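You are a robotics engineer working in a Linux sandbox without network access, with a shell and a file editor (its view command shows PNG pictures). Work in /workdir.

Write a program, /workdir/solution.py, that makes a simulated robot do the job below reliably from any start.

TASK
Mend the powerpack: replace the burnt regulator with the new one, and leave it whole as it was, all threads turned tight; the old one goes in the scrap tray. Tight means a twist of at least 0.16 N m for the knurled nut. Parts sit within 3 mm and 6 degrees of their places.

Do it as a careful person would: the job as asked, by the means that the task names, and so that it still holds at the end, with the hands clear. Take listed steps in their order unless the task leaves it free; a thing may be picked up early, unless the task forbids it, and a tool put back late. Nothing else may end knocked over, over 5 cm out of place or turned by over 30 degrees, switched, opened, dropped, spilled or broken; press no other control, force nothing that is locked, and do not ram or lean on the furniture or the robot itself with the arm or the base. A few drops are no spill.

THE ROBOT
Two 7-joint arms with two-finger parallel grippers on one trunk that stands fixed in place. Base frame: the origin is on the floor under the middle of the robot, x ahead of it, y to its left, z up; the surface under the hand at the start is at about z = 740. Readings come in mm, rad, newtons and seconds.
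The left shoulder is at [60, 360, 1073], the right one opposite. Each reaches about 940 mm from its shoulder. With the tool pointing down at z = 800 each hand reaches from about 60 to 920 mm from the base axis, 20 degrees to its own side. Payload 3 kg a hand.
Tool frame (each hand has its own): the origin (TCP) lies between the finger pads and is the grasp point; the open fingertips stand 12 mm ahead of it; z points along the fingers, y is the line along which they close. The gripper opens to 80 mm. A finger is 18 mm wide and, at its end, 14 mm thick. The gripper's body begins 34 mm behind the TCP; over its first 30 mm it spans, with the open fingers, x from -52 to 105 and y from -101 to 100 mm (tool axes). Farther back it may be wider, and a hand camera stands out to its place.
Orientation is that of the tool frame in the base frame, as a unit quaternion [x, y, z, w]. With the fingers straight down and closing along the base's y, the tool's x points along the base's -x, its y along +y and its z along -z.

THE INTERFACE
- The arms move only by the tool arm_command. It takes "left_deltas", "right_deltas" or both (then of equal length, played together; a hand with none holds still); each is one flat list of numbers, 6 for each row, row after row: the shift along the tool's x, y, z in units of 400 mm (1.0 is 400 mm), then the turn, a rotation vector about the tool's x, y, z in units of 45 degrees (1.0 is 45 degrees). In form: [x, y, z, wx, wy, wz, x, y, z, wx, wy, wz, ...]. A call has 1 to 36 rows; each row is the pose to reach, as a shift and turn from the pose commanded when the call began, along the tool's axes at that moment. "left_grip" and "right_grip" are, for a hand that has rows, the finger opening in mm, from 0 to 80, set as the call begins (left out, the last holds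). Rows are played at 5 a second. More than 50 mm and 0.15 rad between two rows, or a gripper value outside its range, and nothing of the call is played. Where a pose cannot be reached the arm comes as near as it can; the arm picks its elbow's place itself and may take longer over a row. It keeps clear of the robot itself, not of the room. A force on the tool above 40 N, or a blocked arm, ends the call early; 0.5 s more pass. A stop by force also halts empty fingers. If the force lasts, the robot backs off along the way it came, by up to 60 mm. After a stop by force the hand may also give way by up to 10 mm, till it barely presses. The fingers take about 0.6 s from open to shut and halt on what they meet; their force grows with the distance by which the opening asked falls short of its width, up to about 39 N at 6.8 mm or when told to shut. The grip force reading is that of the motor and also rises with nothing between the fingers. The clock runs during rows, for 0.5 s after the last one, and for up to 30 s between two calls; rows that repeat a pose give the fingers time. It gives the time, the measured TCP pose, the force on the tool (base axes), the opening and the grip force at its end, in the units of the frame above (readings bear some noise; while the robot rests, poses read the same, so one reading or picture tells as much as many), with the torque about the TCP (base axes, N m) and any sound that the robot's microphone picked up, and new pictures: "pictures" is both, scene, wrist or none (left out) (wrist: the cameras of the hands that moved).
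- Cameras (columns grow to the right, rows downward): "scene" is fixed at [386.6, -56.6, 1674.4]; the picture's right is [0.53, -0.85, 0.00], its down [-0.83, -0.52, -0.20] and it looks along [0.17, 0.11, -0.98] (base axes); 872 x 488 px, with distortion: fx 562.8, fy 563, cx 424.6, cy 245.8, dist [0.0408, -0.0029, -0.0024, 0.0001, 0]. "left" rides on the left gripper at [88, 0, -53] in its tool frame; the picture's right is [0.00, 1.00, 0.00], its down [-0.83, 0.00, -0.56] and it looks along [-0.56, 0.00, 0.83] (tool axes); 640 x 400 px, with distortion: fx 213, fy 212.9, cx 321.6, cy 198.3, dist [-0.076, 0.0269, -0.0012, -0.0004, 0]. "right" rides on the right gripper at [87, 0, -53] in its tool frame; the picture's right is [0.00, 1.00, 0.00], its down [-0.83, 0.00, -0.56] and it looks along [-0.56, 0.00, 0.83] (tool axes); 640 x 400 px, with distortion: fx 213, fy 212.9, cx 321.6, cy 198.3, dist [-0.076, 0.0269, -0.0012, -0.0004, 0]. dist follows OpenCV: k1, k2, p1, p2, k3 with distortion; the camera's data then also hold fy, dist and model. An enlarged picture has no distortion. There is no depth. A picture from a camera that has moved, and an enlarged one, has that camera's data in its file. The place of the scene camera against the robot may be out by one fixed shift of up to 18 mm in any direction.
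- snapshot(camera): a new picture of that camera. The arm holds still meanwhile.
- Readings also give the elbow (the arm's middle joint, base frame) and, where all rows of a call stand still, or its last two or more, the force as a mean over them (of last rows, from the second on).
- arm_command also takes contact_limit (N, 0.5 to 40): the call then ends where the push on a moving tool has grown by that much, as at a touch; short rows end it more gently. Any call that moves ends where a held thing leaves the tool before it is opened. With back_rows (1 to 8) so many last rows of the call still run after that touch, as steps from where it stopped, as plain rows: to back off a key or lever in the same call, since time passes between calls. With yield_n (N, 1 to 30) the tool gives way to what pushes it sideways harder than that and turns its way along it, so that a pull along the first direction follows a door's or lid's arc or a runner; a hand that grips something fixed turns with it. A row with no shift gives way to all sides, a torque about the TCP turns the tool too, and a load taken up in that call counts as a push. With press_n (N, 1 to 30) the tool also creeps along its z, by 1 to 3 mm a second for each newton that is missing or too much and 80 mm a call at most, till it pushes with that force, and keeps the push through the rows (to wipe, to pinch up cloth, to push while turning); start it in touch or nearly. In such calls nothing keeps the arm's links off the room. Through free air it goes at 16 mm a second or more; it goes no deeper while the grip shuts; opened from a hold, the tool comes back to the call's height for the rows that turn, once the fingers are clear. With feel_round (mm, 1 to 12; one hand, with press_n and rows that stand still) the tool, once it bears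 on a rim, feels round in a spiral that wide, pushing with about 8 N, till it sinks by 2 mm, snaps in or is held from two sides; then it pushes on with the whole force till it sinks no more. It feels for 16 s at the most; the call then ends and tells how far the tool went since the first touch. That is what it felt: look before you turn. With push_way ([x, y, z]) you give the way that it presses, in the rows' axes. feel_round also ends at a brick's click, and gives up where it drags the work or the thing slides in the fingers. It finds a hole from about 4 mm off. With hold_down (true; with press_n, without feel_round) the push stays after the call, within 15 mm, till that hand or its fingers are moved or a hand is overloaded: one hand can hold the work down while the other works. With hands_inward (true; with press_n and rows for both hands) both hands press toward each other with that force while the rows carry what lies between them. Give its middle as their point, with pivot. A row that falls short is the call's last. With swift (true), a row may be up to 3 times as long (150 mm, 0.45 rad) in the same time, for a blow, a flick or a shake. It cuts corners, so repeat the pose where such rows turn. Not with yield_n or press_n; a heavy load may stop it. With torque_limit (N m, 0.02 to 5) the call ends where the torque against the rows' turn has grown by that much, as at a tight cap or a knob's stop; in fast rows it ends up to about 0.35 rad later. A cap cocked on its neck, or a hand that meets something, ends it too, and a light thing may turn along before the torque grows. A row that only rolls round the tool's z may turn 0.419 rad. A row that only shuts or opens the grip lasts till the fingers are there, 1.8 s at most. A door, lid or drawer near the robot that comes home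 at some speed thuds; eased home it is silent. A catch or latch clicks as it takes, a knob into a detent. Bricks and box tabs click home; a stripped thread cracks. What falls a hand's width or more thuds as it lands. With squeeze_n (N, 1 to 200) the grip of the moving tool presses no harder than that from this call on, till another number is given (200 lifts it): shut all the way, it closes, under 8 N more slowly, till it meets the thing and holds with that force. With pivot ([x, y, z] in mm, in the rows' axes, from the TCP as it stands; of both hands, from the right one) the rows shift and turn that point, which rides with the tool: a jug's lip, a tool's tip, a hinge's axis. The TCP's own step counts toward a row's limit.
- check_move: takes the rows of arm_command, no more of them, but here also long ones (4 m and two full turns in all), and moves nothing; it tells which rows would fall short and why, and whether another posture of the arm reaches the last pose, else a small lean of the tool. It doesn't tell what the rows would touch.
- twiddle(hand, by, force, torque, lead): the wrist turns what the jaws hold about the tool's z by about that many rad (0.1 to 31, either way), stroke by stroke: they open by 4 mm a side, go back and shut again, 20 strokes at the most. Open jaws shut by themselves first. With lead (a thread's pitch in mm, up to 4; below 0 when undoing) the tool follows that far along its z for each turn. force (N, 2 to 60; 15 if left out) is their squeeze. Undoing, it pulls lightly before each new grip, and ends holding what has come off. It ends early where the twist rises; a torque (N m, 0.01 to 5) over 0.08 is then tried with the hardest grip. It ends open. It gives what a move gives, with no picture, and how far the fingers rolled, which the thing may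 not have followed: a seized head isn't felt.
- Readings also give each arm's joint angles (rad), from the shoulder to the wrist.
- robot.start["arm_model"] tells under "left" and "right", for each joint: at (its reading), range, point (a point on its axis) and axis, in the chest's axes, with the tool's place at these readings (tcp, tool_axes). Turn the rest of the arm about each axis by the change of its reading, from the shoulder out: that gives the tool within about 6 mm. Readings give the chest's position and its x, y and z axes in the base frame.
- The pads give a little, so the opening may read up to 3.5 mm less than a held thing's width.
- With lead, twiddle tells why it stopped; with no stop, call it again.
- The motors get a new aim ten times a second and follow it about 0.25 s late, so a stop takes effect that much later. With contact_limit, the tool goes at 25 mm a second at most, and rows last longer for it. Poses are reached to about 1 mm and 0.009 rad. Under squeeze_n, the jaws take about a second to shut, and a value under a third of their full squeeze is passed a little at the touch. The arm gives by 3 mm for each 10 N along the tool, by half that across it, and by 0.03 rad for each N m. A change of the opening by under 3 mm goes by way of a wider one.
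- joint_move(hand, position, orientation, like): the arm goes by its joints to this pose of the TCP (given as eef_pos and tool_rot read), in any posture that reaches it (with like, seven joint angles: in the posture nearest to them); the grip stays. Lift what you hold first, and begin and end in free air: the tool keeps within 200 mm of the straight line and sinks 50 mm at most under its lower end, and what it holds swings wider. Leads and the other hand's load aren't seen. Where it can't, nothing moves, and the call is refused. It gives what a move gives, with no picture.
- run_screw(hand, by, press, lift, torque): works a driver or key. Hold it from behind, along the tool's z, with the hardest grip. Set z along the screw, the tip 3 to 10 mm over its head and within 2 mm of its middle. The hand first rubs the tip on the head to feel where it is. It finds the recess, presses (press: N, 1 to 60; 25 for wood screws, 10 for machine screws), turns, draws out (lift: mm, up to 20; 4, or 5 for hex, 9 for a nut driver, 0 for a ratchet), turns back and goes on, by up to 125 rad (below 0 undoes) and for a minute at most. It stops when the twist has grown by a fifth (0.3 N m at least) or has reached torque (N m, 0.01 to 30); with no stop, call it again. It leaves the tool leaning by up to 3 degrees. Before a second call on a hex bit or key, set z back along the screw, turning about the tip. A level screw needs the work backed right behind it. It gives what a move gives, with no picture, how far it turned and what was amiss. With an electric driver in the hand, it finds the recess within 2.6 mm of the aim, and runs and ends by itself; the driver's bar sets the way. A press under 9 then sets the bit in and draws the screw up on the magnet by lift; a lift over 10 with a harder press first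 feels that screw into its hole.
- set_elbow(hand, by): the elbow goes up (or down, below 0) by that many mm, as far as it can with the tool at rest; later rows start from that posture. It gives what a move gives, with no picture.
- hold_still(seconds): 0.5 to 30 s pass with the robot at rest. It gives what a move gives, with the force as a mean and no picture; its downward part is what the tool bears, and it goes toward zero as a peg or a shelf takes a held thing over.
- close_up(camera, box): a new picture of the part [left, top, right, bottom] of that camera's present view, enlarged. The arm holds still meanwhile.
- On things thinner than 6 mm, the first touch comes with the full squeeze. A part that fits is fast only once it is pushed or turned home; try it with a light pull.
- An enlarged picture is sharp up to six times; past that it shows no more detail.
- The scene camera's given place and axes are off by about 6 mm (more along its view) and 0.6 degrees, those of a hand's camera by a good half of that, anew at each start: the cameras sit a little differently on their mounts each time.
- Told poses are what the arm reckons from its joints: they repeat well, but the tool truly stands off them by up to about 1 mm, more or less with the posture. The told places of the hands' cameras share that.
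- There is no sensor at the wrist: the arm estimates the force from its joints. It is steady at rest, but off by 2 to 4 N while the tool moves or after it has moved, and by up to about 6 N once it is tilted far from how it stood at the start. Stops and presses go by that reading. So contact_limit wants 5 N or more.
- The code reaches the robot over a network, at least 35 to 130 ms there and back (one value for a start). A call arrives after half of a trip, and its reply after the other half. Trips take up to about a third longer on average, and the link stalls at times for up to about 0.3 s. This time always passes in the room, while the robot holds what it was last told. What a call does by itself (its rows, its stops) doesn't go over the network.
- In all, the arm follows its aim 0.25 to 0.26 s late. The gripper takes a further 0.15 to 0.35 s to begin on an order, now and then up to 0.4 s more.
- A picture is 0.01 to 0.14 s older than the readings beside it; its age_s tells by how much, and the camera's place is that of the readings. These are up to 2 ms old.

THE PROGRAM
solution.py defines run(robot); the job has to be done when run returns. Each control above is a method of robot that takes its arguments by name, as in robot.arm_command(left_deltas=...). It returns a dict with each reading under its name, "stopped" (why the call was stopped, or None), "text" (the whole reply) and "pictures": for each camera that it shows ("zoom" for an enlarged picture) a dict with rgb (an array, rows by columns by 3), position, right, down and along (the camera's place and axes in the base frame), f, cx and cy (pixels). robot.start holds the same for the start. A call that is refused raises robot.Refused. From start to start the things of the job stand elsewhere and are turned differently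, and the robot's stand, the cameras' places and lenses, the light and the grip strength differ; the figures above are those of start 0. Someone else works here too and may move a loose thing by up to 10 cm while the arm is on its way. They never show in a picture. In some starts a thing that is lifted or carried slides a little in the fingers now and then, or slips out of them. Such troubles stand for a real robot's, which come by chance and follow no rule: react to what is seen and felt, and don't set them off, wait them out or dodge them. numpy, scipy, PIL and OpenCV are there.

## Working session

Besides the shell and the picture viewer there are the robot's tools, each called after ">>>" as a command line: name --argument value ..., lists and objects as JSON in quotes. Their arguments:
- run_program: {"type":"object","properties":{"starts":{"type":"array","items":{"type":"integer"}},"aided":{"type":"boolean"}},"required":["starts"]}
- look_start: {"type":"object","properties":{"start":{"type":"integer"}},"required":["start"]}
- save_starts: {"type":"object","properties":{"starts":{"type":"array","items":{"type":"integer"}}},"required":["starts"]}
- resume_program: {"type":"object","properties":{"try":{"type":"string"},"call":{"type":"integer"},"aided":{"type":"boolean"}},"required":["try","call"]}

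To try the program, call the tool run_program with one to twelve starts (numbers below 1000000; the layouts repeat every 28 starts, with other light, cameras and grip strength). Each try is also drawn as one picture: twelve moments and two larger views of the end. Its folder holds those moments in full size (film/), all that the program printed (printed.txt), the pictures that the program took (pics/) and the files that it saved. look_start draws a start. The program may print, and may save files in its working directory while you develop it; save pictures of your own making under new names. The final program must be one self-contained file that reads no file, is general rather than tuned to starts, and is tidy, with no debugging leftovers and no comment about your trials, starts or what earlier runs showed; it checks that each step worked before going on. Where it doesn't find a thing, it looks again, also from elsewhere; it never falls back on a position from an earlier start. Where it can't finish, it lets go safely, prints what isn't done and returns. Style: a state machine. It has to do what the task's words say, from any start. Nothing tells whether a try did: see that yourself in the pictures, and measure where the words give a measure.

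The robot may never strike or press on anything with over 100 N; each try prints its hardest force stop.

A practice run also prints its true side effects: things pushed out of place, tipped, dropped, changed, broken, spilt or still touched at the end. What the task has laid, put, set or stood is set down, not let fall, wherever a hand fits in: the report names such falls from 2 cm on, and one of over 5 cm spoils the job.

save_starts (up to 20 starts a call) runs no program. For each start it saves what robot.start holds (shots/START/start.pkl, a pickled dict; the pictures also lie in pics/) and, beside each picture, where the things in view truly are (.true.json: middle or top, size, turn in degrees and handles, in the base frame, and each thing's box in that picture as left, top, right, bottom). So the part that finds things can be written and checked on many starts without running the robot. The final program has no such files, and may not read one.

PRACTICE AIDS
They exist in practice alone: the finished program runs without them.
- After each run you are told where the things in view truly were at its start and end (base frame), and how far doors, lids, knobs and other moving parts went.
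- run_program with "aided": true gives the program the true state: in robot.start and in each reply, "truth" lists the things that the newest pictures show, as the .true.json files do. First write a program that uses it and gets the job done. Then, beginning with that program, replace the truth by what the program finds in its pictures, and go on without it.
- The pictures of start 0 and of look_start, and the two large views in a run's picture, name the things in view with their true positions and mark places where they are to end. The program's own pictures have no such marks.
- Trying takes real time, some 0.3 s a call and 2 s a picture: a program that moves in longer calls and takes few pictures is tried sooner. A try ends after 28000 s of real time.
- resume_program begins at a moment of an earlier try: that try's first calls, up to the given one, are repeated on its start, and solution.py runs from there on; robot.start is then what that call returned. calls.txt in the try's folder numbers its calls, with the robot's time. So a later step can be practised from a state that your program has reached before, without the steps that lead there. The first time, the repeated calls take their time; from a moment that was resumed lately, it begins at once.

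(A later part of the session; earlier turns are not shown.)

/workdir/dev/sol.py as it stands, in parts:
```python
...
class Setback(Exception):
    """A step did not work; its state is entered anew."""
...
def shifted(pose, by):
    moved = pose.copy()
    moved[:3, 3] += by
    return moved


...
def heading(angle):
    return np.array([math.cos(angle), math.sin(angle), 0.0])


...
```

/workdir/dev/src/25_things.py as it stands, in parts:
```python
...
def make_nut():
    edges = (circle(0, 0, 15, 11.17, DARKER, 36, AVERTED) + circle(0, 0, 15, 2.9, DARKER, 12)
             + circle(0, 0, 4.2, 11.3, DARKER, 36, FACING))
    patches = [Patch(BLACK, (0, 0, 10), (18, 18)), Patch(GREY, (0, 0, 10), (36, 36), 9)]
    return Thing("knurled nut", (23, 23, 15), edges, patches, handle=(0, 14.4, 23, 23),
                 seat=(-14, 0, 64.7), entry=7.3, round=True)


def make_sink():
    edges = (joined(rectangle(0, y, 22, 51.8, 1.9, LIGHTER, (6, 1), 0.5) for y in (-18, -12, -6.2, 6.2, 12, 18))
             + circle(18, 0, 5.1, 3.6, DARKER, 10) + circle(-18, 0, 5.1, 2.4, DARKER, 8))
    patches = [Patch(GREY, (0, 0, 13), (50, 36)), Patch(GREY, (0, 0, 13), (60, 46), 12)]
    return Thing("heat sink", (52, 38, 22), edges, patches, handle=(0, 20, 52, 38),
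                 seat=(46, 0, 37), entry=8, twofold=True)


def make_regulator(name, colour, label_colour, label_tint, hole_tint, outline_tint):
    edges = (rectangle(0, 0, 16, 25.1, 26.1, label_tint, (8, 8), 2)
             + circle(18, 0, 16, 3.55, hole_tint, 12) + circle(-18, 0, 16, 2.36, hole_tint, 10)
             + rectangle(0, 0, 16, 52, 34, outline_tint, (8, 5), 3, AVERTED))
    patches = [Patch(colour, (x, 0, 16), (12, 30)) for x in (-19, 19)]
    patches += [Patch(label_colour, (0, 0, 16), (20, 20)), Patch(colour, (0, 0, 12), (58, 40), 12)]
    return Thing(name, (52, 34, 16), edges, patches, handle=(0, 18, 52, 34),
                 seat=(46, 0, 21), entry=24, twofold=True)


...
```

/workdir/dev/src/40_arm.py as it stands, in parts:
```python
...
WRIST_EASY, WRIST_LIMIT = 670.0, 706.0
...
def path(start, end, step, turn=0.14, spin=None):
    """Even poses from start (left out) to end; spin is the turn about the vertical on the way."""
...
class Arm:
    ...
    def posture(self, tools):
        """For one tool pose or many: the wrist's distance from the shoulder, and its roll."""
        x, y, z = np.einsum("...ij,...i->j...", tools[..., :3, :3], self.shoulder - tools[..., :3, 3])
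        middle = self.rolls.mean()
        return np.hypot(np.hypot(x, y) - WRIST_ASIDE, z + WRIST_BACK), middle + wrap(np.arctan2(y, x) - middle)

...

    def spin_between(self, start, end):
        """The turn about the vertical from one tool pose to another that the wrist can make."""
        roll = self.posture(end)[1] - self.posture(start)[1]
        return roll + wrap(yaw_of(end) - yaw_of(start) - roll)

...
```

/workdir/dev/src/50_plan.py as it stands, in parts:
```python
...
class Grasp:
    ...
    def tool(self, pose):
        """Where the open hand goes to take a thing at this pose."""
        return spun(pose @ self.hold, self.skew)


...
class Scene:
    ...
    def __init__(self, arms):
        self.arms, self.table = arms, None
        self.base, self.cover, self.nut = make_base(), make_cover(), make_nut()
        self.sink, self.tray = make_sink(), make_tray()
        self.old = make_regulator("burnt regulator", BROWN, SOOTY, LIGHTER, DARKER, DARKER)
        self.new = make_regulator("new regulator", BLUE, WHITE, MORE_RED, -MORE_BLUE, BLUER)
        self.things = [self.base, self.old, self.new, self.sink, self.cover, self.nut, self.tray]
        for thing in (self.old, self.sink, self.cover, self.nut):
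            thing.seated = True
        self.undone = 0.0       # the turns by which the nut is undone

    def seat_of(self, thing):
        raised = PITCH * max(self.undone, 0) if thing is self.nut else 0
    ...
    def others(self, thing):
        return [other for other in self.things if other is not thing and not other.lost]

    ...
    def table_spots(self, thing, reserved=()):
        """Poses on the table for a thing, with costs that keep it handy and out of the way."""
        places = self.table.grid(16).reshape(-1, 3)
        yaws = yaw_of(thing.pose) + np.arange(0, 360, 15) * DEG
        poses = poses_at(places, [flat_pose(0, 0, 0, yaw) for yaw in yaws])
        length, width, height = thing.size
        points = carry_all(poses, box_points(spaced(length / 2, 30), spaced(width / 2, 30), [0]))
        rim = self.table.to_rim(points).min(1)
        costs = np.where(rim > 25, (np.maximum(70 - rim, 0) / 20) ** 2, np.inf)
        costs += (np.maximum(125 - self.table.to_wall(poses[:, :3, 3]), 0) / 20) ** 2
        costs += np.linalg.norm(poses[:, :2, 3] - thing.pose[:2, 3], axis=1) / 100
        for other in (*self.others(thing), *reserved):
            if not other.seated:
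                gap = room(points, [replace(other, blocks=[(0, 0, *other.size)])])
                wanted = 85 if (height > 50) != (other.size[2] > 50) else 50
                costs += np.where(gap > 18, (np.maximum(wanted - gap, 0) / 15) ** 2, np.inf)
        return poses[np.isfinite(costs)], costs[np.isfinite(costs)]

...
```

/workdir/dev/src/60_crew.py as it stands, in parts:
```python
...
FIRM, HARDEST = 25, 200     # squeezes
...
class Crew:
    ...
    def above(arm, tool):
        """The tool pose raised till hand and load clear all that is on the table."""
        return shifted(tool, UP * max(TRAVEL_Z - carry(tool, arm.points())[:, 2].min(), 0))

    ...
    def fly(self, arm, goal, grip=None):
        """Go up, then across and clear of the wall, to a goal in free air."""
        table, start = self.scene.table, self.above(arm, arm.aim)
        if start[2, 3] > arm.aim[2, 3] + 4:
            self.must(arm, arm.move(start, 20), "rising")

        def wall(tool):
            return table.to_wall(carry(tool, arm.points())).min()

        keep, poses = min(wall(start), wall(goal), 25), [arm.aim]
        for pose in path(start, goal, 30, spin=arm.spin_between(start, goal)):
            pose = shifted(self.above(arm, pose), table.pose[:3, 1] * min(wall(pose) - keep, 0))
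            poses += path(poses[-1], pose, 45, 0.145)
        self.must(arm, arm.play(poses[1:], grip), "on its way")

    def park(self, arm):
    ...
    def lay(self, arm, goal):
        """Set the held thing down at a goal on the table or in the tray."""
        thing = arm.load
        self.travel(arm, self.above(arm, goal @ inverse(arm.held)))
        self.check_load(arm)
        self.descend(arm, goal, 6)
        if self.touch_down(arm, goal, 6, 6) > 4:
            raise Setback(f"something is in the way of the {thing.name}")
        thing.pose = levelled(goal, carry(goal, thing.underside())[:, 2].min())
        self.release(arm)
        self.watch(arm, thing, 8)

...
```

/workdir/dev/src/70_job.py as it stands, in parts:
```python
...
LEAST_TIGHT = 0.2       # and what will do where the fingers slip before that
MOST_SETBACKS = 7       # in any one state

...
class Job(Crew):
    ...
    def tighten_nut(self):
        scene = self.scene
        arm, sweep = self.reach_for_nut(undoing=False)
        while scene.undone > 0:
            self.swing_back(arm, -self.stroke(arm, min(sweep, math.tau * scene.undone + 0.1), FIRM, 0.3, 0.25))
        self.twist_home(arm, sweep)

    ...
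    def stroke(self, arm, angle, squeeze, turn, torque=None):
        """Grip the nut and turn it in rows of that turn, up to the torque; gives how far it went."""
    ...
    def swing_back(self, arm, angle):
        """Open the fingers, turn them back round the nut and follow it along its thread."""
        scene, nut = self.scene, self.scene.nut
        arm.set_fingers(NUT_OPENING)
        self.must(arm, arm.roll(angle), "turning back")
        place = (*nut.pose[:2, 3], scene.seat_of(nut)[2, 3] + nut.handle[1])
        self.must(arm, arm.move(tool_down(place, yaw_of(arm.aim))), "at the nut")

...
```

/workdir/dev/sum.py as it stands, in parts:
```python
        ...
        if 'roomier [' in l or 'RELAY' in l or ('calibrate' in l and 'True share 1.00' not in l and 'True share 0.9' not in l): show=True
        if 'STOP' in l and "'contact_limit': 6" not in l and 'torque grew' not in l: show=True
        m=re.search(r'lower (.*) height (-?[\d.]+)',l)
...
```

```bash
cd /workdir && for d in runs/020_start*; do echo $d $(grep -E "lower (new|heat|cover|knurled)" $d/log.txt | awk '$1>200' | sed 's/.*lower \(...\).* height \(\S*\) off \[\(\S*\) \(\S*\) .*/\1 \2(\3,\4)/'); done; awk '/FIT_NEW/{f=1} /FIT_SINK/{f=0} f' runs/020_start0/log.txt | cut -c1-200 | sed "s/'left_grip'/g/; s/'contact_limit'/cl/" | tail -32
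```

```text
runs/020_start0 knu -0.3(0.0,0.2) cov 0.3(-0.3,-0.3) hea 0.0(-1.3,-0.1) new 24.7(1.0,0.3) new 26.2(-0.8,0.5) new 1.0(-0.0,-0.4) hea 0.8(-0.8,0.2) cov 1.3(-0.1,0.5) knu -0.1(0.4,-0.1)
runs/020_start10 new -0.5(0.2,0.2) hea -0.0(0.7,0.1) cov 0.1(0.3,0.3) knu 0.8(-0.1,0.2)
runs/020_start11 new 0.1(0.5,-0.7) new 0.4(0.0,0.5) hea 0.3(0.4,0.9) cov 0.7(-0.2,0.7) knu 0.8(0.7,-0.1)
runs/020_start12 new 0.1(0.3,1.0) hea 0.2(-0.4,0.4) cov 0.8(0.1,1.0) knu 0.5(0.2,-0.2)
runs/020_start2 new -0.3(0.1,0.8) hea 0.0(-0.6,0.8) cov 0.3(-0.6,0.3) knu -0.1(0.1,0.5) knu -0.3(-0.4,0.0)
runs/020_start20 new 0.0(-0.4,0.5) hea 0.1(0.4,0.3) cov 0.4(0.3,0.9) knu 0.7(-0.6,0.3)
runs/020_start27 new -0.6(-0.1,0.1) hea -0.6(-0.4,-0.1) cov 0.6(-0.1,-0.3) knu 0.8(1.2,-1.2)
runs/020_start3 hea -0.1(-0.6,0.2) new 0.3(-0.0,-0.3) hea -0.0(-0.3,-0.2) cov 0.3(-0.6,-0.1) knu 0.1(-0.3,-0.5)
runs/020_start4 hea -0.1(-0.1,0.3) new -0.1(0.3,-0.2) new 0.2(0.3,0.5) hea 0.0(0.4,0.4) cov 0.7(0.2,0.4) knu 0.9(-0.1,-0.0)
runs/020_start5 new 0.1(-0.1,-0.2) hea -0.3(-0.1,0.2) cov 0.3(-0.3,-0.2) knu -0.3(0.2,-0.8)
runs/020_start6 hea -0.4(-0.6,-0.4) new 0.1(-0.6,0.1) hea 0.0(-0.6,0.3) cov 0.5(-0.3,0.9) knu 0.7(-0.4,0.6) knu 0.6(0.5,0.6)
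runs/020_start8 hea -0.1(-0.3,-0.7) new 0.3(0.2,0.5) hea 0.2(-0.3,0.3) cov 0.8(-0.6,0.9) knu 0.4(-0.7,0.4)
 296.8 #234 glance powerpack base share 0.92/122  step [2.1 0.7 -0.4] 0.0 ERR [1.8 0.5 -1.0] yaw 0.6 tilt 0.1/0  
 300.3 #235   l 13 {g: 43.0} [472.3 42.6 847.6] yaw 119 F [1.8 0.0 1.5] Tz -0.06 gap 42.3 0.1   
 300.3 #236 glance new regulator share 1.00/75  step [-1.6 -0.4 -0.0] 0.0 ERR [-0.1 1.3 -0.3] yaw 0.6 tilt 0.1/0  
 302.1 #237   l 5 {} [470.9 41.5 779.7] yaw 119 F [0.6 -0.4 2.3] Tz 0.20 gap 42.3 0.1   
 302.1 #238 glance new regulator share 1.00/75  step [-0.2 0.1 -0.5] 0.0 ERR [-0.3 1.4 -0.7] yaw 0.6 tilt 0.2/0  
 304.0 #239   l 6 {cl: 8} [470.8 41.1 757.7] yaw 120 F [0.2 0.3 1.9] Tz 0.00 gap 42.3 0.1   
 305.6 #240   l 1 {'squeeze_n': 25, g: 0.0} [470.8 41.1 757.6] yaw 120 F [0.3 0.8 1.7] Tz 0.02 gap 33.3 21.8   
 306.6 #241   l 2 {cl: 12} [470.5 40.7 763.5] yaw 120 F [0.9 -0.9 0.7] Tz -0.03 gap 33.3 22.1   
 308.3 #242   l 5 {} [470.1 41.8 853.7] yaw 120 F [1.7 -1.1 -0.4] Tz -0.04 gap 33.3 22.5   
 308.3 #243 load new regulator share 1.00/61 step [-0.9 0.1 -0.3] [0.2 0.1 0.1] ERR [0.6 0.0 -0.0] yaw -0.1 tilt 0.4/0
 311.6 #244   l 13 {} [700.6 -38.0 853.3] yaw 20 F [0.8 0.1 0.6] Tz 0.12 gap 33.3 22.6   
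 311.6 #245 load new regulator share 1.00/61 step [-0.0 -0.0 0.0] [-0.0 0.0 0.0] ERR [-0.3 0.7 0.6] yaw 0.5 tilt 0.1/0
 311.6 #246 glance powerpack base share 0.93/116  step [-0.3 0.2 -0.0] -0.0 ERR [1.5 0.7 -1.0] yaw 0.5 tilt 0.2/0 load 
 314.8 #247   l 11 {cl: 8} [700.8 -39.7 806.2] yaw 21 F [1.2 -0.9 0.7] Tz 0.16 gap 33.3 22.6   
 314.8 #248 load new regulator share 1.00/61 step [0.0 0.0 -0.0] [0.0 0.0 0.0] ERR [-0.0 -0.0 0.5] yaw 0.7 tilt 0.1/0
 317.0 #249   l 22 {cl: 9} [699.7 -39.1 802.4] yaw 20 F [0.7 -0.2 0.9] Tz 0.01 gap 33.3 22.3  STOP stopped in row 7 (left hand): the force on the tool changed by as much as was asked; the
 317.0 #249 lower new regulator height 24.7 off [1.0 0.3 24.7 -0.0 -0.2 -0.0]
 317.0 #250 load new regulator share 1.00/61 step [-0.0 0.0 0.0] [0.0 0.0 -0.0] ERR [-0.2 -0.4 0.7] yaw 0.5 tilt 0.1/0
 318.2 #251   l 1 {} [700.0 -38.8 805.7] yaw 20 F [1.3 -0.5 -0.9] Tz -0.01 gap 33.3 22.4   
 318.2 #252 load new regulator share 1.00/61 step [0.0 -0.0 -0.0] [-0.0 0.0 -0.0] ERR [0.1 -0.1 -0.0] yaw 0.5 tilt 0.1/0
 320.3 #253   l 22 {cl: 9} [702.1 -38.4 803.9] yaw 20 F [0.5 -0.3 0.6] Tz -0.03 gap 33.3 22.1  STOP stopped in row 6 (left hand): the force on the tool changed by as much as was asked; th
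 320.3 #253 lower new regulator height 26.2 off [-0.8 0.5 26.2 -0.0 0.3 -0.0]
 320.3 #254 load new regulator share 1.00/61 step [-0.1 -0.0 -0.0] [-0.0 0.4 -0.0] ERR [0.3 0.3 0.2] yaw 0.5 tilt 0.1/0
 321.3 #255   l 1 {} [702.3 -38.3 806.0] yaw 20 F [1.0 -0.9 0.7] Tz 0.00 gap 33.3 22.5   
 321.3 #256 load new regulator share 1.00/61 step [0.0 0.0 0.0] [0.0 0.0 -0.0] ERR [0.5 0.4 0.3] yaw 0.5 tilt 0.1/0
 326.8 #257   l 22 {cl: 9} [699.6 -38.3 778.6] yaw 20 F [0.6 -1.4 0.6] Tz 0.13 gap 33.3 22.7  STOP stopped in row 22 (left hand): the force on the tool changed by as much as was asked; th
 326.8 #257 lower new regulator height 1.0 off [-0.0 -0.4 1.0 0.2 -0.4 -0.2]
 326.8 #258 load new regulator share 0.80/61 step [-0.0 -0.0 0.0] [0.0 -0.0 -0.0] ERR [-0.3 0.3 -0.1] yaw 0.4 tilt 0.2/0
 328.2 #259   l 1 {g: 42.0} [699.5 -38.3 778.7] yaw 20 F [1.4 -0.6 0.2] Tz 0.01 gap 42.3 0.0   
 329.7 #260   l 3 {cl: 10} [699.3 -38.7 800.4] yaw 20 F [2.1 -0.8 -0.2] Tz -0.07 gap 42.3 0.2   
 330.7 #261   l 2 {} [699.4 -38.1 847.8] yaw 20 F [1.5 -0.7 0.2] Tz -0.08 gap 42.3 0.0   
 330.7 #262 glance new regulator share 0.88/75  step [0.3 0.1 0.3] -0.2 ERR [1.0 0.4 -0.8] yaw 0.4 tilt 0.2/0  REL [-0.31 -0.04 0.27 0.21 -0.16 -0.17]
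```

```bash
cd /workdir && grep -l -i crack runs/*/log.txt; grep -h "TRUTH" runs/01[5-9]*/log.txt runs/020*/log.txt | cut -c1-170; python3 - <<'EOF'
import re
def sub(path, old, new, n=1):
    s=open(path).read()
    assert s.count(old)>=1, (path, old)
    open(path,'w').write(s.replace(old,new) if n==0 else s.replace(old,new,n))
sub('dev/src/25_things.py','seat=(46, 0, 37)','seat=(45.7, 0, 37)')
sub('dev/src/25_things.py','seat=(46, 0, 21)','seat=(45.7, 0, 21)')
sub('dev/src/25_things.py','seat=(-14, 0, 64.7)','seat=(-13.85, 0, 64.7)')
sub('dev/src/40_arm.py','''    def spin_between(self''','''    def drawn_in(self, tool, reach):
        """The tool pose, moved towards the shoulder as far as the wrist lies beyond that reach."""
        x, y, _ = self.shoulder - tool[:3, 3]
        return shifted(tool, heading(math.atan2(y, x)) * max(self.posture(tool)[0] - reach, 0))

    def spin_between(self''')
sub('dev/src/60_crew.py','''        """Go up, then across and clear of the wall, to a goal in free air."""''','''        """Go up, then across, clear of the wall and within reach, to a goal in free air."""''')
sub('dev/src/60_crew.py','''        keep, poses = min(wall(start), wall(goal), 25), [arm.aim]
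        for pose in path(start, goal, 30, spin=arm.spin_between(start, goal)):
            pose = shifted(self.above(arm, pose), table.pose[:3, 1] * min(wall(pose) - keep, 0))
''','''        keep, poses = min(wall(start), wall(goal), 25), [arm.aim]
        reach = max(arm.posture(start)[0], arm.posture(goal)[0], WRIST_EASY)
        for pose in path(start, goal, 30, spin=arm.spin_between(start, goal)):
            pose = arm.drawn_in(self.above(arm, pose), reach)
            pose = shifted(pose, table.pose[:3, 1] * min(wall(pose) - keep, 0))
''')
sub('dev/src/60_crew.py','''            raise Setback(f"something is in the way of the {thing.name}")''','''            self.scene.blocked.append(replace(thing, pose=goal))
            raise Setback(f"something is in the way of the {thing.name}")''')
sub('dev/src/50_plan.py','''        self.undone = 0.0       # the turns by which the nut is undone
''','''        self.undone = 0.0       # the turns by which the nut is undone
        self.blocked = []       # things as they would have lain where they could not be set down
''')
sub('dev/src/50_plan.py','for other in (*self.others(thing), *reserved):','for other in (*self.others(thing), *self.blocked, *reserved):')
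sub('dev/src/70_job.py','''            self.swing_back(arm, -self.stroke(arm, min(sweep, math.tau * scene.undone + 0.1), FIRM, 0.3, 0.25))
''','''            turned = self.stroke(arm, min(sweep, math.tau * scene.undone + 0.1), FIRM, 0.3, 0.25)
            self.swing_back(arm, -turned)
            if turned < 0.1:
                break
''')
sub('dev/src/70_job.py','MOST_SETBACKS = 7 ','MOST_SETBACKS = 9 ')
EOF
cat dev/build.py; cat dev/plan_test.py | head -60
```

```text
 262.8 #193    TRUTH moved new regulator [394.0, 18.0, 748.0] -143.0 -> [385.0, -62.0, 748.0] -133.0 0
 352.1 #271    TRUTH moved heat sink [787.0, 165.0, 751.0] 170.0 -> [848.0, 120.0, 751.0] 171.0 0
  18.9 #13    TRUTH moved powerpack base [752.0, -119.0, 776.0] -148.0 -> [733.0, -87.0, 776.0] -143.0 0
  18.9 #13    TRUTH moved powerpack cover [752.0, -119.0, 785.0] -148.0 -> [733.0, -87.0, 785.0] -143.0 0
  18.9 #13    TRUTH moved knurled nut [764.0, -111.0, 812.0] -148.0 -> [744.0, -79.0, 812.0] -148.0 0
 300.6 #223    TRUTH moved heat sink [623.0, 123.0, 751.0] -143.0 -> [669.0, 48.0, 751.0] -158.0 0
 568.0 #397    TRUTH moved powerpack base [733.0, -87.0, 776.0] -143.0 -> [747.0, -122.0, 776.0] -148.0 0
 568.0 #397    TRUTH moved new regulator [696.0, -114.0, 769.0] -144.0 -> [709.0, -147.0, 769.0] -148.0 0
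 568.0 #397    TRUTH moved heat sink [696.0, -114.0, 788.0] -144.0 -> [709.0, -147.0, 788.0] -148.0 0
 568.0 #397    TRUTH moved powerpack cover [733.0, -87.0, 785.0] -143.0 -> [748.0, -123.0, 785.0] -148.0 0
 568.0 #397    TRUTH moved knurled nut [744.0, -78.0, 812.0] -159.0 -> [759.0, -115.0, 812.0] -163.0 0
  17.6 #13    TRUTH moved powerpack base [667.0, -27.0, 776.0] -98.0 -> [669.0, 17.0, 776.0] -100.0 0
  17.6 #13    TRUTH moved powerpack cover [667.0, -27.0, 785.0] -98.0 -> [669.0, 17.0, 785.0] -100.0 0
  17.6 #13    TRUTH moved knurled nut [669.0, -13.0, 812.0] -98.0 -> [671.0, 31.0, 812.0] -99.0 0
  16.2 #13    TRUTH moved powerpack base [661.0, -102.0, 776.0] -143.0 -> [653.0, -96.0, 776.0] -143.0 0
  16.2 #13    TRUTH moved powerpack cover [661.0, -102.0, 785.0] -143.0 -> [653.0, -96.0, 785.0] -143.0 0
  16.2 #13    TRUTH moved knurled nut [672.0, -93.0, 812.0] -143.0 -> [664.0, -88.0, 812.0] -143.0 0
 276.1 #199    TRUTH moved heat sink [679.0, 179.0, 751.0] -173.0 -> [655.0, 227.0, 751.0] -176.0 0
 541.2 #378    TRUTH moved powerpack base [653.0, -96.0, 776.0] -143.0 -> [663.0, -104.0, 776.0] -142.0 0
 541.2 #378    TRUTH moved new regulator [616.0, -124.0, 769.0] -143.0 -> [627.0, -133.0, 769.0] -142.0 0
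 541.2 #378    TRUTH moved heat sink [616.0, -124.0, 788.0] -143.0 -> [627.0, -133.0, 788.0] -142.0 0
 541.2 #378    TRUTH moved powerpack cover [653.0, -96.0, 785.0] -143.0 -> [664.0, -105.0, 785.0] -142.0 0
 541.2 #378    TRUTH moved knurled nut [664.0, -88.0, 812.0] -179.0 -> [674.0, -96.0, 812.0] -178.0 0
  18.4 #13    TRUTH moved powerpack base [786.0, -70.0, 776.0] -151.0 -> [740.0, -72.0, 776.0] -151.0 0
  18.4 #13    TRUTH moved powerpack cover [786.0, -70.0, 785.0] -151.0 -> [740.0, -72.0, 785.0] -151.0 0
  18.4 #13    TRUTH moved knurled nut [798.0, -63.0, 812.0] -151.0 -> [753.0, -65.0, 812.0] -150.0 0
  18.1 #13    TRUTH moved powerpack base [697.0, -63.0, 776.0] -93.0 -> [684.0, -39.0, 776.0] -94.0 0
  18.1 #13    TRUTH moved powerpack cover [697.0, -63.0, 785.0] -93.0 -> [684.0, -39.0, 785.0] -94.0 0
  18.1 #13    TRUTH moved knurled nut [697.0, -49.0, 812.0] -93.0 -> [685.0, -25.0, 812.0] -93.0 0
  17.8 #13    TRUTH moved powerpack base [624.0, -116.0, 776.0] -130.0 -> [592.0, -85.0, 776.0] -142.0 0
  17.8 #13    TRUTH moved powerpack cover [624.0, -116.0, 785.0] -130.0 -> [592.0, -85.0, 785.0] -142.0 0
  17.8 #13    TRUTH moved knurled nut [633.0, -105.0, 812.0] -130.0 -> [603.0, -76.0, 812.0] -145.0 0
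 510.9 #349    TRUTH moved powerpack base [591.0, -85.0, 776.0] -143.0 -> [621.0, -114.0, 777.0] -131.0 1
 510.9 #349    TRUTH moved new regulator [554.0, -113.0, 769.0] -142.0 -> [591.0, -149.0, 770.0] -131.0 1
 510.9 #349    TRUTH moved powerpack cover [591.0, -85.0, 785.0] -143.0 -> [622.0, -114.0, 786.0] -131.0 1
 510.9 #349    TRUTH moved knurled nut [602.0, -76.0, 812.0] 114.0 -> [631.0, -104.0, 813.0] 125.0 1
 337.4 #254    TRUTH moved knurled nut [582.0, 186.0, 747.0] 157.0 -> [631.0, 129.0, 747.0] 154.0 0
import glob,sys
src=''.join(open(f).read() for f in sorted(glob.glob('/workdir/dev/src/*.py')))
open('/workdir/dev/sol.py','w').write(src)
if len(sys.argv)>1:
    open('/workdir/solution.py','w').write(src+''.join(open('/workdir/dev/'+a+'.py').read() for a in sys.argv[1:] if a!='clean'))
import sys; sys.path.insert(0,'/workdir/dev')
from rect import L,TR
from sol import *
import time
M=L('/workdir/dev/mounts.pkl')
class R: pass
def setup(i):
    r=R(); r.start=s=L(f'/workdir/shots/{i}/start.pkl'); arms=[Arm(r,h) for h in('left','right')]
    for a in arms: a.mount=M[i,a.hand]
    sc=Scene(arms); sc.table=Table.find([a.view(s['pictures'][a.hand]) for a in arms]); t=TR(i)
    for th,n,z in((sc.cover,'powerpack cover',752),(sc.new,'new regulator',740),(sc.tray,'scrap tray',740)): sc.note(th,flat_pose(*t[n]['centre'][:2],z,t[n]['yaw']*DEG))
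    return sc
def use(sc,arm):
    for a in sc.arms: a.parked=a is not arm
def desc(sc,p,th):
    h=p.grasp.hold; a=p.grasp.arm; w=lambda T:sc.table.to_wall(carry(T@h,hand_points(p.grasp.opening))).min()
    return '%s%s%d%s%s%s:%.0f%s%s'%('~' if p.relay else '',a.hand[0],round(yaw_of(h)/DEG),'s%d'%round(p.grasp.skew/DEG) if p.grasp.skew else '','p%d'%round(tilt_of(h)/DEG) if tilt_of(h)>.01 else '','t%d'%round(tilt_of(p.goal)/DEG) if tilt_of(p.goal)>.01 else '',p.cost,
      '[w%.0f]'%min(w(th.pose),w(p.goal)) if min(w(th.pose),w(p.goal))<15 else '', '[r%.0f]'%max(a.posture(T@h)[0] for T in(th.pose,p.goal)) if max(a.posture(T@h)[0] for T in(th.pose,p.goal))>690 else '')
def draw(sc,i,extra):
    img=np.full((300,320,3),255,np.uint8); c=sc.table.pose[:2,3]
    f=lambda p:(np.c_[160-(np.array(p)[...,1].ravel()-c[1])/2.4,150-(np.array(p)[...,0].ravel()-c[0])/2.4]*16).astype(np.int32)
    box=lambda T,l,w:carry(T,np.array([[1,1,0],[1,-1,0],[-1,-1,0],[-1,1,0]])*[l/2,w/2,0])
    cv2.polylines(img,[f(box(sc.table.pose,*sc.table.half*2))],True,(0,160,0),1,cv2.LINE_AA,4)
    for th,T,col in extra:
        cv2.polylines(img,[f(box(T,*th.size[:2]))],True,col,1,cv2.LINE_AA,4); cv2.line(img,tuple(f(T[:3,3])[0]),tuple(f(carry(T,(th.size[0]/2,0,0)))[0]),col,1,cv2.LINE_AA,4)
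    cv2.putText(img,str(i),(4,20),0,0.7,(0,0,0),2); return img
def rehearse(sc,i):
    o=str(i); t0=time.time(); ex=[(sc.tray,sc.tray.pose,(0,0,255)),(sc.new,sc.new.pose,(255,0,0))]
    home=sc.base.pose; sh=sc.roomier_place(home)
    if sh is not None:
        ex.append((sc.base,home,(200,200,200))); h0=sc.handiness()
        g=sh@make_pose(sc.nut.seat); gr=sc.pack_grasp(sh); p=Plan(gr,g,gr.cost)
        o+=' shift %.0f %.0f(%s)'%(apart(sh,home),wrap(yaw_of(sh)-yaw_of(home))/DEG,desc(sc,p,sc.nut) if p.grasp else 'NONE'); sc.note(sc.cover,sh@make_pose(sc.cover.seat)); o+=' %.0f>%.0f'%(h0,sc.handiness())
    else: o+=' h%.0f'%sc.handiness()
    ex.append((sc.base,sc.base.pose,(0,0,0)))
    st=sc.strokes(); a=st.arm; use(sc,a); o+=' nut %s %.0f'%(a.hand[0],(st.last-st.first)/DEG); na=a
    sq=lambda g:is_upright(g)
    for th,spots,suits,seat,col in((sc.nut,sc.nut_spots,lambda g:g.arm is na and is_upright(g),False,(0,0,0)),(sc.cover,sc.table_spots,sq,False,(0,120,180)),(sc.sink,sc.table_spots,sq,False,(130,130,130)),(sc.old,sc.tray_spots,lambda g:True,False,(0,40,100)),
        (sc.new,sc.seat_spots,sq,True,(255,0,0)),(sc.sink,sc.seat_spots,sq,True,0),(sc.cover,sc.seat_spots,sq,True,0),(sc.nut,sc.seat_spots,lambda g:g.arm is na and is_upright(g),True,0)):
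        o+=' | '+th.name.split()[0][:4]
        for _ in range(3):
            try: p=sc.plan(th,spots(th),suits)
            except Setback as e: o+=' FAIL'; return o,ex
            o+=' '+desc(sc,p,th); use(sc,p.grasp.arm); th.seated=seat and not p.relay; th.pose=levelled(p.goal,p.goal[2,3])
            if not th.seated: ex.append((th,th.pose,col))
            if not p.relay: break
    return o+' %.0fs'%(time.time()-t0),ex
if __name__=='__main__':
    ims=[]
    for i in ([int(a) for a in sys.argv[1:]] or range(28)):
        sc=setup(i); o,ex=rehearse(sc,i); print(o,flush=True); ims.append(draw(sc,i,ex))
    while len(ims)%7: ims.append(ims[0]*0)
    cv2.imwrite('/workdir/view/m.png',np.vstack([np.hstack(ims[k:k+7]) for k in range(0,len(ims),7)]))
```

```bash
cd /workdir && awk '/START_NUT/{f=1} /TIGHTEN/{f=0} f' runs/020_start2/log.txt | cut -c1-200 | sed "s/'right_grip'/g/; s/'contact_limit'/cl/" | sed -n 10,50p;  awk '/TIGHTEN/{f=1} f' runs/020_start27/log.txt | cut -c1-220 | sed "s/'right_grip'/g/; s/'contact_limit'/cl/" | tail -62
```

```text
 309.8 #239   r 1 {'squeeze_n': 25, g: 0.0} [488.0 -102.7 754.0] yaw -152 F [-0.3 0.1 0.6] Tz 0.03 gap 23.1 22.2   
 310.8 #240   r 2 {cl: 12} [488.1 -102.6 759.3] yaw -152 F [-0.9 0.2 -0.3] Tz -0.09 gap 23.1 22.0   
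 312.4 #241   r 5 {} [487.9 -103.3 849.2] yaw -152 F [-0.3 0.0 -0.6] Tz -0.12 gap 23.1 21.8   
 312.4 #242 load knurled nut share 0.80/40 step [0.0 0.0 -0.3] [0.0 -0.1 0.0] ERR [-0.2 0.7 0.1] yaw 0.0 tilt 0.3/0
 314.9 #243   r 10 {} [679.3 -27.4 885.4] yaw -91 F [-0.3 0.3 -0.2] Tz 0.11 gap 0.0 19.8  STOP stopped in row 10 (right hand): the held thing left the tool; the commanded pose is now th ['heard: thud'
 314.9 #243 !!!!! SETBACK the right arm stopped on its way: stopped in row 10 (right hand): the held thing left the tool; the commanded pose is now the measured one
 314.9 #243 ===== START_NUT turns 6.00 real 467
 314.9 #245 glance knurled nut share 0.21/47 NONE step [1.6 7.9 -0.3] 0.0 ERR [-145.9 15.8 -0.3] yaw 0.0 tilt 5.0/0  
 314.9 #246 glance knurled nut share 0.20/46 NONE step [0.1 1.4 0.1] 0.0 ERR [-185.5 26.3 0.1] yaw 0.0 tilt 2.3/0  
 314.9 #247 glance knurled nut share 0.23/39 NONE step [0.0 5.6 1.4] -0.0 ERR [-60.6 -10.1 73.4] yaw 0.0 tilt 0.6/0  
 314.9 #248 glance knurled nut share 0.32/44 NONE step [2.2 4.5 1.6] -0.0 ERR [-69.0 -9.1 66.3] yaw 0.0 tilt 3.2/0  
 314.9 #249 glance knurled nut share 0.15/47 NONE step [-8.0 -3.3 2.9] 0.0 ERR [44.2 101.6 67.6] yaw 0.0 tilt 2.8/0  
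 314.9 #249 spot knurled nut None 
 317.6 #250   r 8 {} [670.5 20.9 980.0] yaw -148 F [0.1 0.6 -0.4] Tz -0.16 gap 0.0 20.1   
 317.6 #252 glance knurled nut share 0.85/39  step [-1.0 1.8 5.2] -0.0 ERR [-0.0 0.8 5.2] yaw 0.0 tilt 2.5/0  
 317.6 #252 spot knurled nut [581.0 -64.2 745.2] ERR [-0.0 0.8 5.2] yaw 0.0 tilt 2.5/0
 319.8 #253   r 6 {g: 32.0} [580.8 -63.9 849.3] yaw -150 F [0.0 -1.2 -1.3] Tz 0.09 gap 31.8 0.0   
 319.8 #254 glance knurled nut share 0.85/46  step [-0.5 -0.4 -4.0] 0.0 ERR [-0.6 0.3 1.2] yaw 0.0 tilt 0.2/0  
 319.8 #254 plan knurled nut right turn -15 lean 10 skew 0 cost 17 RELAY [544 -93 740]
 320.7 #255   r 1 {g: 32.0} [580.6 -64.5 848.6] yaw -150 F [-2.2 1.2 -0.4] Tz -0.03 gap 31.8 0.1   
 320.7 #256 glance knurled nut share 0.83/46  step [1.1 0.5 0.1] 0.0 ERR [0.6 0.8 0.1] yaw 0.0 tilt 0.0/0  
 322.4 #257   r 5 {} [581.3 -64.2 778.8] yaw -150 F [-0.7 0.4 -0.4] Tz 0.08 gap 31.8 0.0   
 322.4 #258 glance knurled nut share 0.89/47  step [-0.1 -0.0 0.1] 0.0 ERR [0.4 0.8 0.3] yaw 0.0 tilt 0.0/0  
 324.2 #259   r 6 {cl: 8} [581.3 -64.7 756.2] yaw -150 F [-0.8 0.5 0.8] Tz 0.10 gap 31.8 0.0   
 325.6 #260   r 1 {'squeeze_n': 25, g: 0.0} [581.3 -64.7 756.2] yaw -150 F [-0.9 1.3 -0.3] Tz 0.09 gap 23.1 22.4   
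 326.6 #261   r 2 {cl: 12} [581.1 -65.0 762.3] yaw -150 F [-0.6 0.7 -0.2] Tz -0.04 gap 23.1 22.5   
 328.1 #262   r 5 {} [580.9 -65.0 850.2] yaw -150 F [-0.8 -0.4 -1.3] Tz -0.02 gap 23.1 22.1   
 328.1 #263 load knurled nut share 0.80/40 step [0.0 0.0 0.4] [0.1 -0.1 -0.0] ERR [-0.1 0.1 -0.0] yaw 0.0 tilt 0.2/0
 329.2 #264   r 2 {} [544.2 -93.2 851.5] yaw -150 F [0.5 0.3 1.0] Tz 0.07 gap 23.1 22.7   
 329.2 #265 load knurled nut share 0.75/40 step [-0.0 -0.0 0.0] [0.0 0.0 -0.0] ERR [0.3 0.9 0.3] yaw 0.0 tilt 0.1/0
 333.6 #266   r 19 {cl: 8} [544.2 -92.8 762.2] yaw -150 F [-1.0 -0.2 0.4] Tz 0.00 gap 23.1 22.5   
 333.6 #267 load knurled nut share 0.78/40 step [-0.0 0.0 0.0] [0.0 0.1 -0.0] ERR [0.3 0.3 -0.0] yaw 0.0 tilt 0.2/0
 336.0 #268   r 8 {cl: 6} [543.8 -93.2 756.1] yaw -150 F [-0.4 0.1 0.7] Tz -0.08 gap 23.1 22.1  STOP stopped in row 8 (right hand): the force on the tool changed by as much as was asked; 
 336.0 #268 lower knurled nut height -0.1 off [0.1 0.5 -0.1 0.4 -0.1 0.0]
 337.4 #269   r 1 {g: 32.0} [543.8 -93.1 756.1] yaw -150 F [-0.6 0.4 0.6] Tz -0.06 gap 32.2 0.1   
 338.9 #270   r 3 {cl: 10} [543.0 -93.7 777.9] yaw -150 F [-0.7 0.5 0.0] Tz -0.13 gap 32.2 0.1   
 340.1 #271   r 3 {} [544.1 -93.9 849.1] yaw -150 F [-1.8 0.1 -0.6] Tz -0.08 gap 32.2 0.1   
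 340.1 #272 glance knurled nut share 0.85/46  step [0.1 0.1 0.1] 0.0 ERR [-0.2 1.3 0.1] yaw 0.0 tilt 0.0/0  
 340.1 #272 plan knurled nut right turn -15 lean 0 skew 0 cost 0  [725 -8 811]
 342.1 #273   r 7 {g: 32.0} [725.4 -7.0 895.0] yaw -156 F [-1.6 1.1 0.2] Tz -0.07 gap 32.2 0.1   
 342.1 #274 glance cover share 1.00/152  step [0.3 -0.3 0.1] -0.1 ERR [-0.8 0.4 0.4] yaw -0.3 tilt 0.1/0  
 417.2 #310   r 7 {} [754.5 -66.0 822.0] yaw -85 F [0.8 0.5 -0.5] Tz 0.10 gap 32.0 0.0   
 417.9 #311   r 1 {} [754.9 -66.2 821.0] yaw -86 F [1.4 0.1 0.6] Tz 0.12 gap 32.0 0.1   
 419.5 #312   r 1 {'squeeze_n': 25, g: 0.0} [754.9 -66.2 821.0] yaw -86 F [2.1 0.7 0.3] Tz 0.11 gap 23.4 21.2   
 422.9 #313   r 10 {'torque_limit': 0.25} [755.4 -68.2 820.6] yaw 119 F [-1.7 -4.8 0.7] Tz -0.06 gap 23.4 26.2   
 424.7 #314   r 1 {g: 32.0} [755.3 -68.2 820.6] yaw 119 F [0.7 -0.4 0.2] Tz -0.06 gap 32.4 0.0   
 426.7 #315   r 7 {} [755.2 -65.5 820.9] yaw -86 F [0.4 -0.6 0.3] Tz 0.13 gap 32.4 0.0   
 427.4 #316   r 1 {} [755.3 -66.1 820.7] yaw -86 F [1.9 -1.0 0.9] Tz 0.17 gap 32.4 0.0   
 429.0 #317   r 1 {'squeeze_n': 25, g: 0.0} [754.9 -66.4 820.4] yaw -86 F [0.7 -1.4 1.2] Tz 0.26 gap 23.4 26.3   
 431.6 #318   r 10 {'torque_limit': 0.25} [755.3 -68.4 819.9] yaw 119 F [-0.3 -3.3 -0.9] Tz 0.08 gap 23.4 26.1   
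 433.0 #319   r 1 {g: 32.0} [755.4 -68.4 820.0] yaw 119 F [0.9 0.0 -0.6] Tz 0.15 gap 32.4 0.1   
 434.9 #320   r 7 {} [754.5 -65.5 820.8] yaw -86 F [0.5 -1.0 -1.1] Tz 0.13 gap 32.4 0.0   
 435.7 #321   r 1 {} [755.3 -66.7 820.5] yaw -86 F [1.9 -0.9 -0.5] Tz 0.10 gap 32.4 0.0   
 437.2 #322   r 1 {'squeeze_n': 25, g: 0.0} [754.9 -66.2 820.5] yaw -86 F [2.0 0.0 0.5] Tz 0.08 gap 23.0 26.3   
 440.1 #323   r 10 {'torque_limit': 0.25} [755.6 -68.4 820.4] yaw 119 F [0.8 -4.1 0.4] Tz 0.10 gap 23.0 25.6   
 442.1 #324   r 1 {g: 32.0} [755.6 -68.4 820.4] yaw 118 F [0.0 0.4 -1.0] Tz 0.10 gap 32.0 0.1   
 444.2 #325   r 7 {} [755.2 -66.2 820.3] yaw -86 F [1.2 -1.5 0.5] Tz -0.04 gap 32.0 0.1   
 445.0 #326   r 1 {} [755.2 -66.0 820.3] yaw -86 F [0.7 -1.7 0.1] Tz -0.01 gap 32.0 0.1   
 446.5 #327   r 1 {'squeeze_n': 25, g: 0.0} [754.8 -66.0 820.3] yaw -86 F [2.0 -1.0 0.3] Tz -0.05 gap 22.6 21.7   
 450.3 #328   r 10 {'torque_limit': 0.25} [756.0 -68.6 819.8] yaw 136 F [0.9 -0.2 -0.3] Tz 0.10 gap 22.6 22.1  STOP stopped in row 10 (right hand): the torque grew by the amount asked; the commanded pose is 
 451.4 #329   r 1 {g: 32.0} [756.0 -68.6 819.9] yaw 136 F [0.7 0.3 -0.1] Tz 0.10 gap 32.0 0.2   
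 453.4 #330   r 7 {} [755.3 -67.9 820.1] yaw -85 F [1.7 0.3 -1.1] Tz 0.01 gap 32.0 0.0   
 454.1 #331   r 1 {} [755.8 -66.4 819.6] yaw -86 F [0.6 -1.0 -0.5] Tz 0.06 gap 32.0 0.3   
 455.4 #332   r 1 {'squeeze_n': 25, g: 0.0} [755.3 -66.2 819.4] yaw -86 F [-0.9 -2.3 0.3] Tz 0.07 gap 23.4 26.7   
 458.8 #333   r 10 {'torque_limit': 0.25} [755.7 -68.2 819.1] yaw 119 F [0.7 -3.4 -0.4] Tz 0.15 gap 23.0 25.1   
 459.9 #334   r 1 {g: 32.0} [755.9 -66.7 819.4] yaw 119 F [1.8 -0.3 0.2] Tz 0.12 gap 32.4 0.1   
 462.0 #335   r 7 {} [755.2 -66.6 820.2] yaw -85 F [1.5 -0.3 -0.3] Tz 0.09 gap 32.4 0.1   
 462.7 #336   r 1 {} [755.3 -66.2 819.3] yaw -86 F [0.7 -2.1 0.6] Tz 0.12 gap 32.4 0.0   
 464.5 #337   r 1 {'squeeze_n': 25, g: 0.0} [755.2 -65.9 819.3] yaw -86 F [1.1 -1.4 -0.1] Tz 0.09 gap 23.0 26.0   
 465.6 #338   r 3 {'torque_limit': 0.25} [756.1 -66.5 819.2] yaw -132 F [4.1 0.2 -1.8] Tz 0.15 gap 23.0 24.6   
 466.9 #339   r 1 {g: 32.0} [755.4 -66.2 818.9] yaw -132 F [1.1 -2.3 -0.9] Tz 0.07 gap 32.0 0.0   
 468.1 #340   r 3 {} [755.5 -66.3 818.4] yaw -86 F [1.3 -0.2 0.4] Tz 0.09 gap 32.0 0.1   
 468.8 #341   r 1 {} [755.5 -66.3 818.4] yaw -86 F [1.4 0.7 0.4] Tz 0.12 gap 32.0 0.1   
 470.0 #342   r 1 {'squeeze_n': 200, g: 0.0} [755.3 -66.3 818.5] yaw -86 F [-0.1 -0.2 0.6] Tz 0.08 gap 23.0 43.7   
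 473.3 #343   r 27 {'torque_limit': 0.3} [755.6 -66.4 818.7] yaw -104 F [0.9 -2.1 0.4] Tz -0.02 gap 23.0 44.3  STOP stopped in row 9 (right hand): the torque grew by the amount asked; the commanded pose is  
 474.8 #344   r 1 {g: 32.0} [755.6 -66.3 818.6] yaw -103 F [1.3 -0.5 -1.5] Tz 0.12 gap 32.0 0.1   
 475.5 #345   r 1 {} [755.4 -66.3 818.8] yaw -85 F [0.5 0.4 0.2] Tz 0.06 gap 32.0 0.1   
 476.2 #346   r 1 {} [755.5 -66.7 818.7] yaw -85 F [0.1 -0.4 0.1] Tz 0.05 gap 32.0 0.0   
 477.4 #347   r 1 {'squeeze_n': 200, g: 0.0} [754.8 -66.4 818.9] yaw -85 F [2.9 0.4 -0.3] Tz 0.08 gap 22.6 44.1   
 478.8 #348   r 27 {'torque_limit': 0.3} [754.9 -66.4 818.9] yaw -90 F [0.5 -1.0 1.6] Tz 0.03 gap 22.6 44.2  STOP stopped in row 3 (right hand): the torque grew by the amount asked; the commanded pose is  
 480.0 #349   r 1 {g: 32.0} [754.9 -66.4 819.0] yaw -90 F [1.3 -0.4 1.7] Tz 0.09 gap 31.6 0.1   
 480.7 #350   r 1 {} [754.9 -66.3 819.1] yaw -85 F [1.4 -0.5 0.2] Tz 0.02 gap 31.6 0.0   
 481.5 #351   r 1 {} [754.9 -66.2 819.1] yaw -85 F [1.5 -0.3 -0.1] Tz 0.01 gap 31.6 0.1   
 482.9 #352   r 3 {cl: 10} [755.0 -65.8 840.6] yaw -85 F [0.8 -1.0 -0.8] Tz 0.02 gap 31.6 0.0   
 483.8 #353   r 2 {} [754.9 -66.1 889.6] yaw -85 F [0.0 -0.8 -0.6] Tz 0.08 gap 31.6 0.0   
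 483.8 #353 ===== PUT_BACK turns 0.00 real 721
 488.6 #354   r 21 {g: 32.0} [754.8 -66.9 896.5] yaw 134 F [1.3 -1.3 0.1] Tz 0.13 gap 31.6 0.0   
 488.6 #355 glance cover share 0.99/140  step [-0.2 -1.2 -0.1] 0.2 ERR [1.0 -0.7 -0.6] yaw -0.2 tilt 0.3/0  
 488.6 #356 glance knurled nut share 0.91/47  step [-0.1 0.1 -0.2] 0.0 ERR [0.3 0.2 -0.5] yaw 0.0 tilt 0.0/0  REL [-0.02 -0.15 -0.24 -0.03 -0.01 -0.00]
 490.1 #357   r 4 {} [755.5 -66.3 844.0] yaw 134 F [1.6 -0.9 0.3] Tz 0.12 gap 31.6 0.1   
 490.1 #358 glance knurled nut share 0.74/47  step [0.1 -0.6 -0.3] 0.0 ERR [0.3 -0.4 -0.9] yaw 0.0 tilt 0.1/0  REL [0.19 0.40 -0.58 -0.06 -0.05 0.00]
 492.0 #359   r 6 {cl: 8} [755.9 -67.2 821.1] yaw 134 F [1.7 -1.5 0.6] Tz 0.18 gap 31.6 0.1   
 492.9 #360   r 1 {'squeeze_n': 200, g: 0.0} [755.6 -67.6 821.0] yaw 134 F [0.1 -2.9 2.6] Tz 0.10 gap 23.0 44.1   
 494.8 #361   r 6 {} [755.5 -67.3 832.5] yaw 134 F [1.5 -0.9 -14.2] Tz 0.02 gap 23.0 44.4   
 497.7 #362   r 11 {} [798.1 -62.9 832.0] yaw 134 F [1.2 -1.4 -14.4] Tz 0.15 gap 23.0 43.9   
 499.8 #363   r 8 {} [797.9 -62.8 820.9] yaw 134 F [1.3 -1.9 -12.3] Tz 0.29 gap 23.0 44.5   
 501.1 #364   r 1 {g: 32.0} [798.1 -62.5 821.2] yaw 134 F [2.0 -1.0 -0.3] Tz 0.18 gap 32.0 0.1   
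 502.5 #365   r 3 {cl: 10} [798.5 -62.7 842.9] yaw 134 F [0.0 -1.4 1.4] Tz 0.02 gap 32.0 0.0   
 503.4 #366   r 2 {} [798.1 -63.3 890.2] yaw 134 F [2.9 -2.7 -1.1] Tz 0.05 gap 32.0 0.1   
 503.4 #367 glance cover share 0.99/140  step [0.6 -0.2 -0.4] 0.0 ERR [1.0 -1.2 -1.0] yaw -0.3 tilt 0.3/0  
 503.4 #367 ===== WITHDRAW turns 0.00 real 745
 508.1 #368   r 20 {} [305.3 -271.9 1148.9] yaw 150 F [2.4 -0.2 -0.7] Tz 0.04 gap 32.0 0.0   
 508.1 #368 END real 748
```

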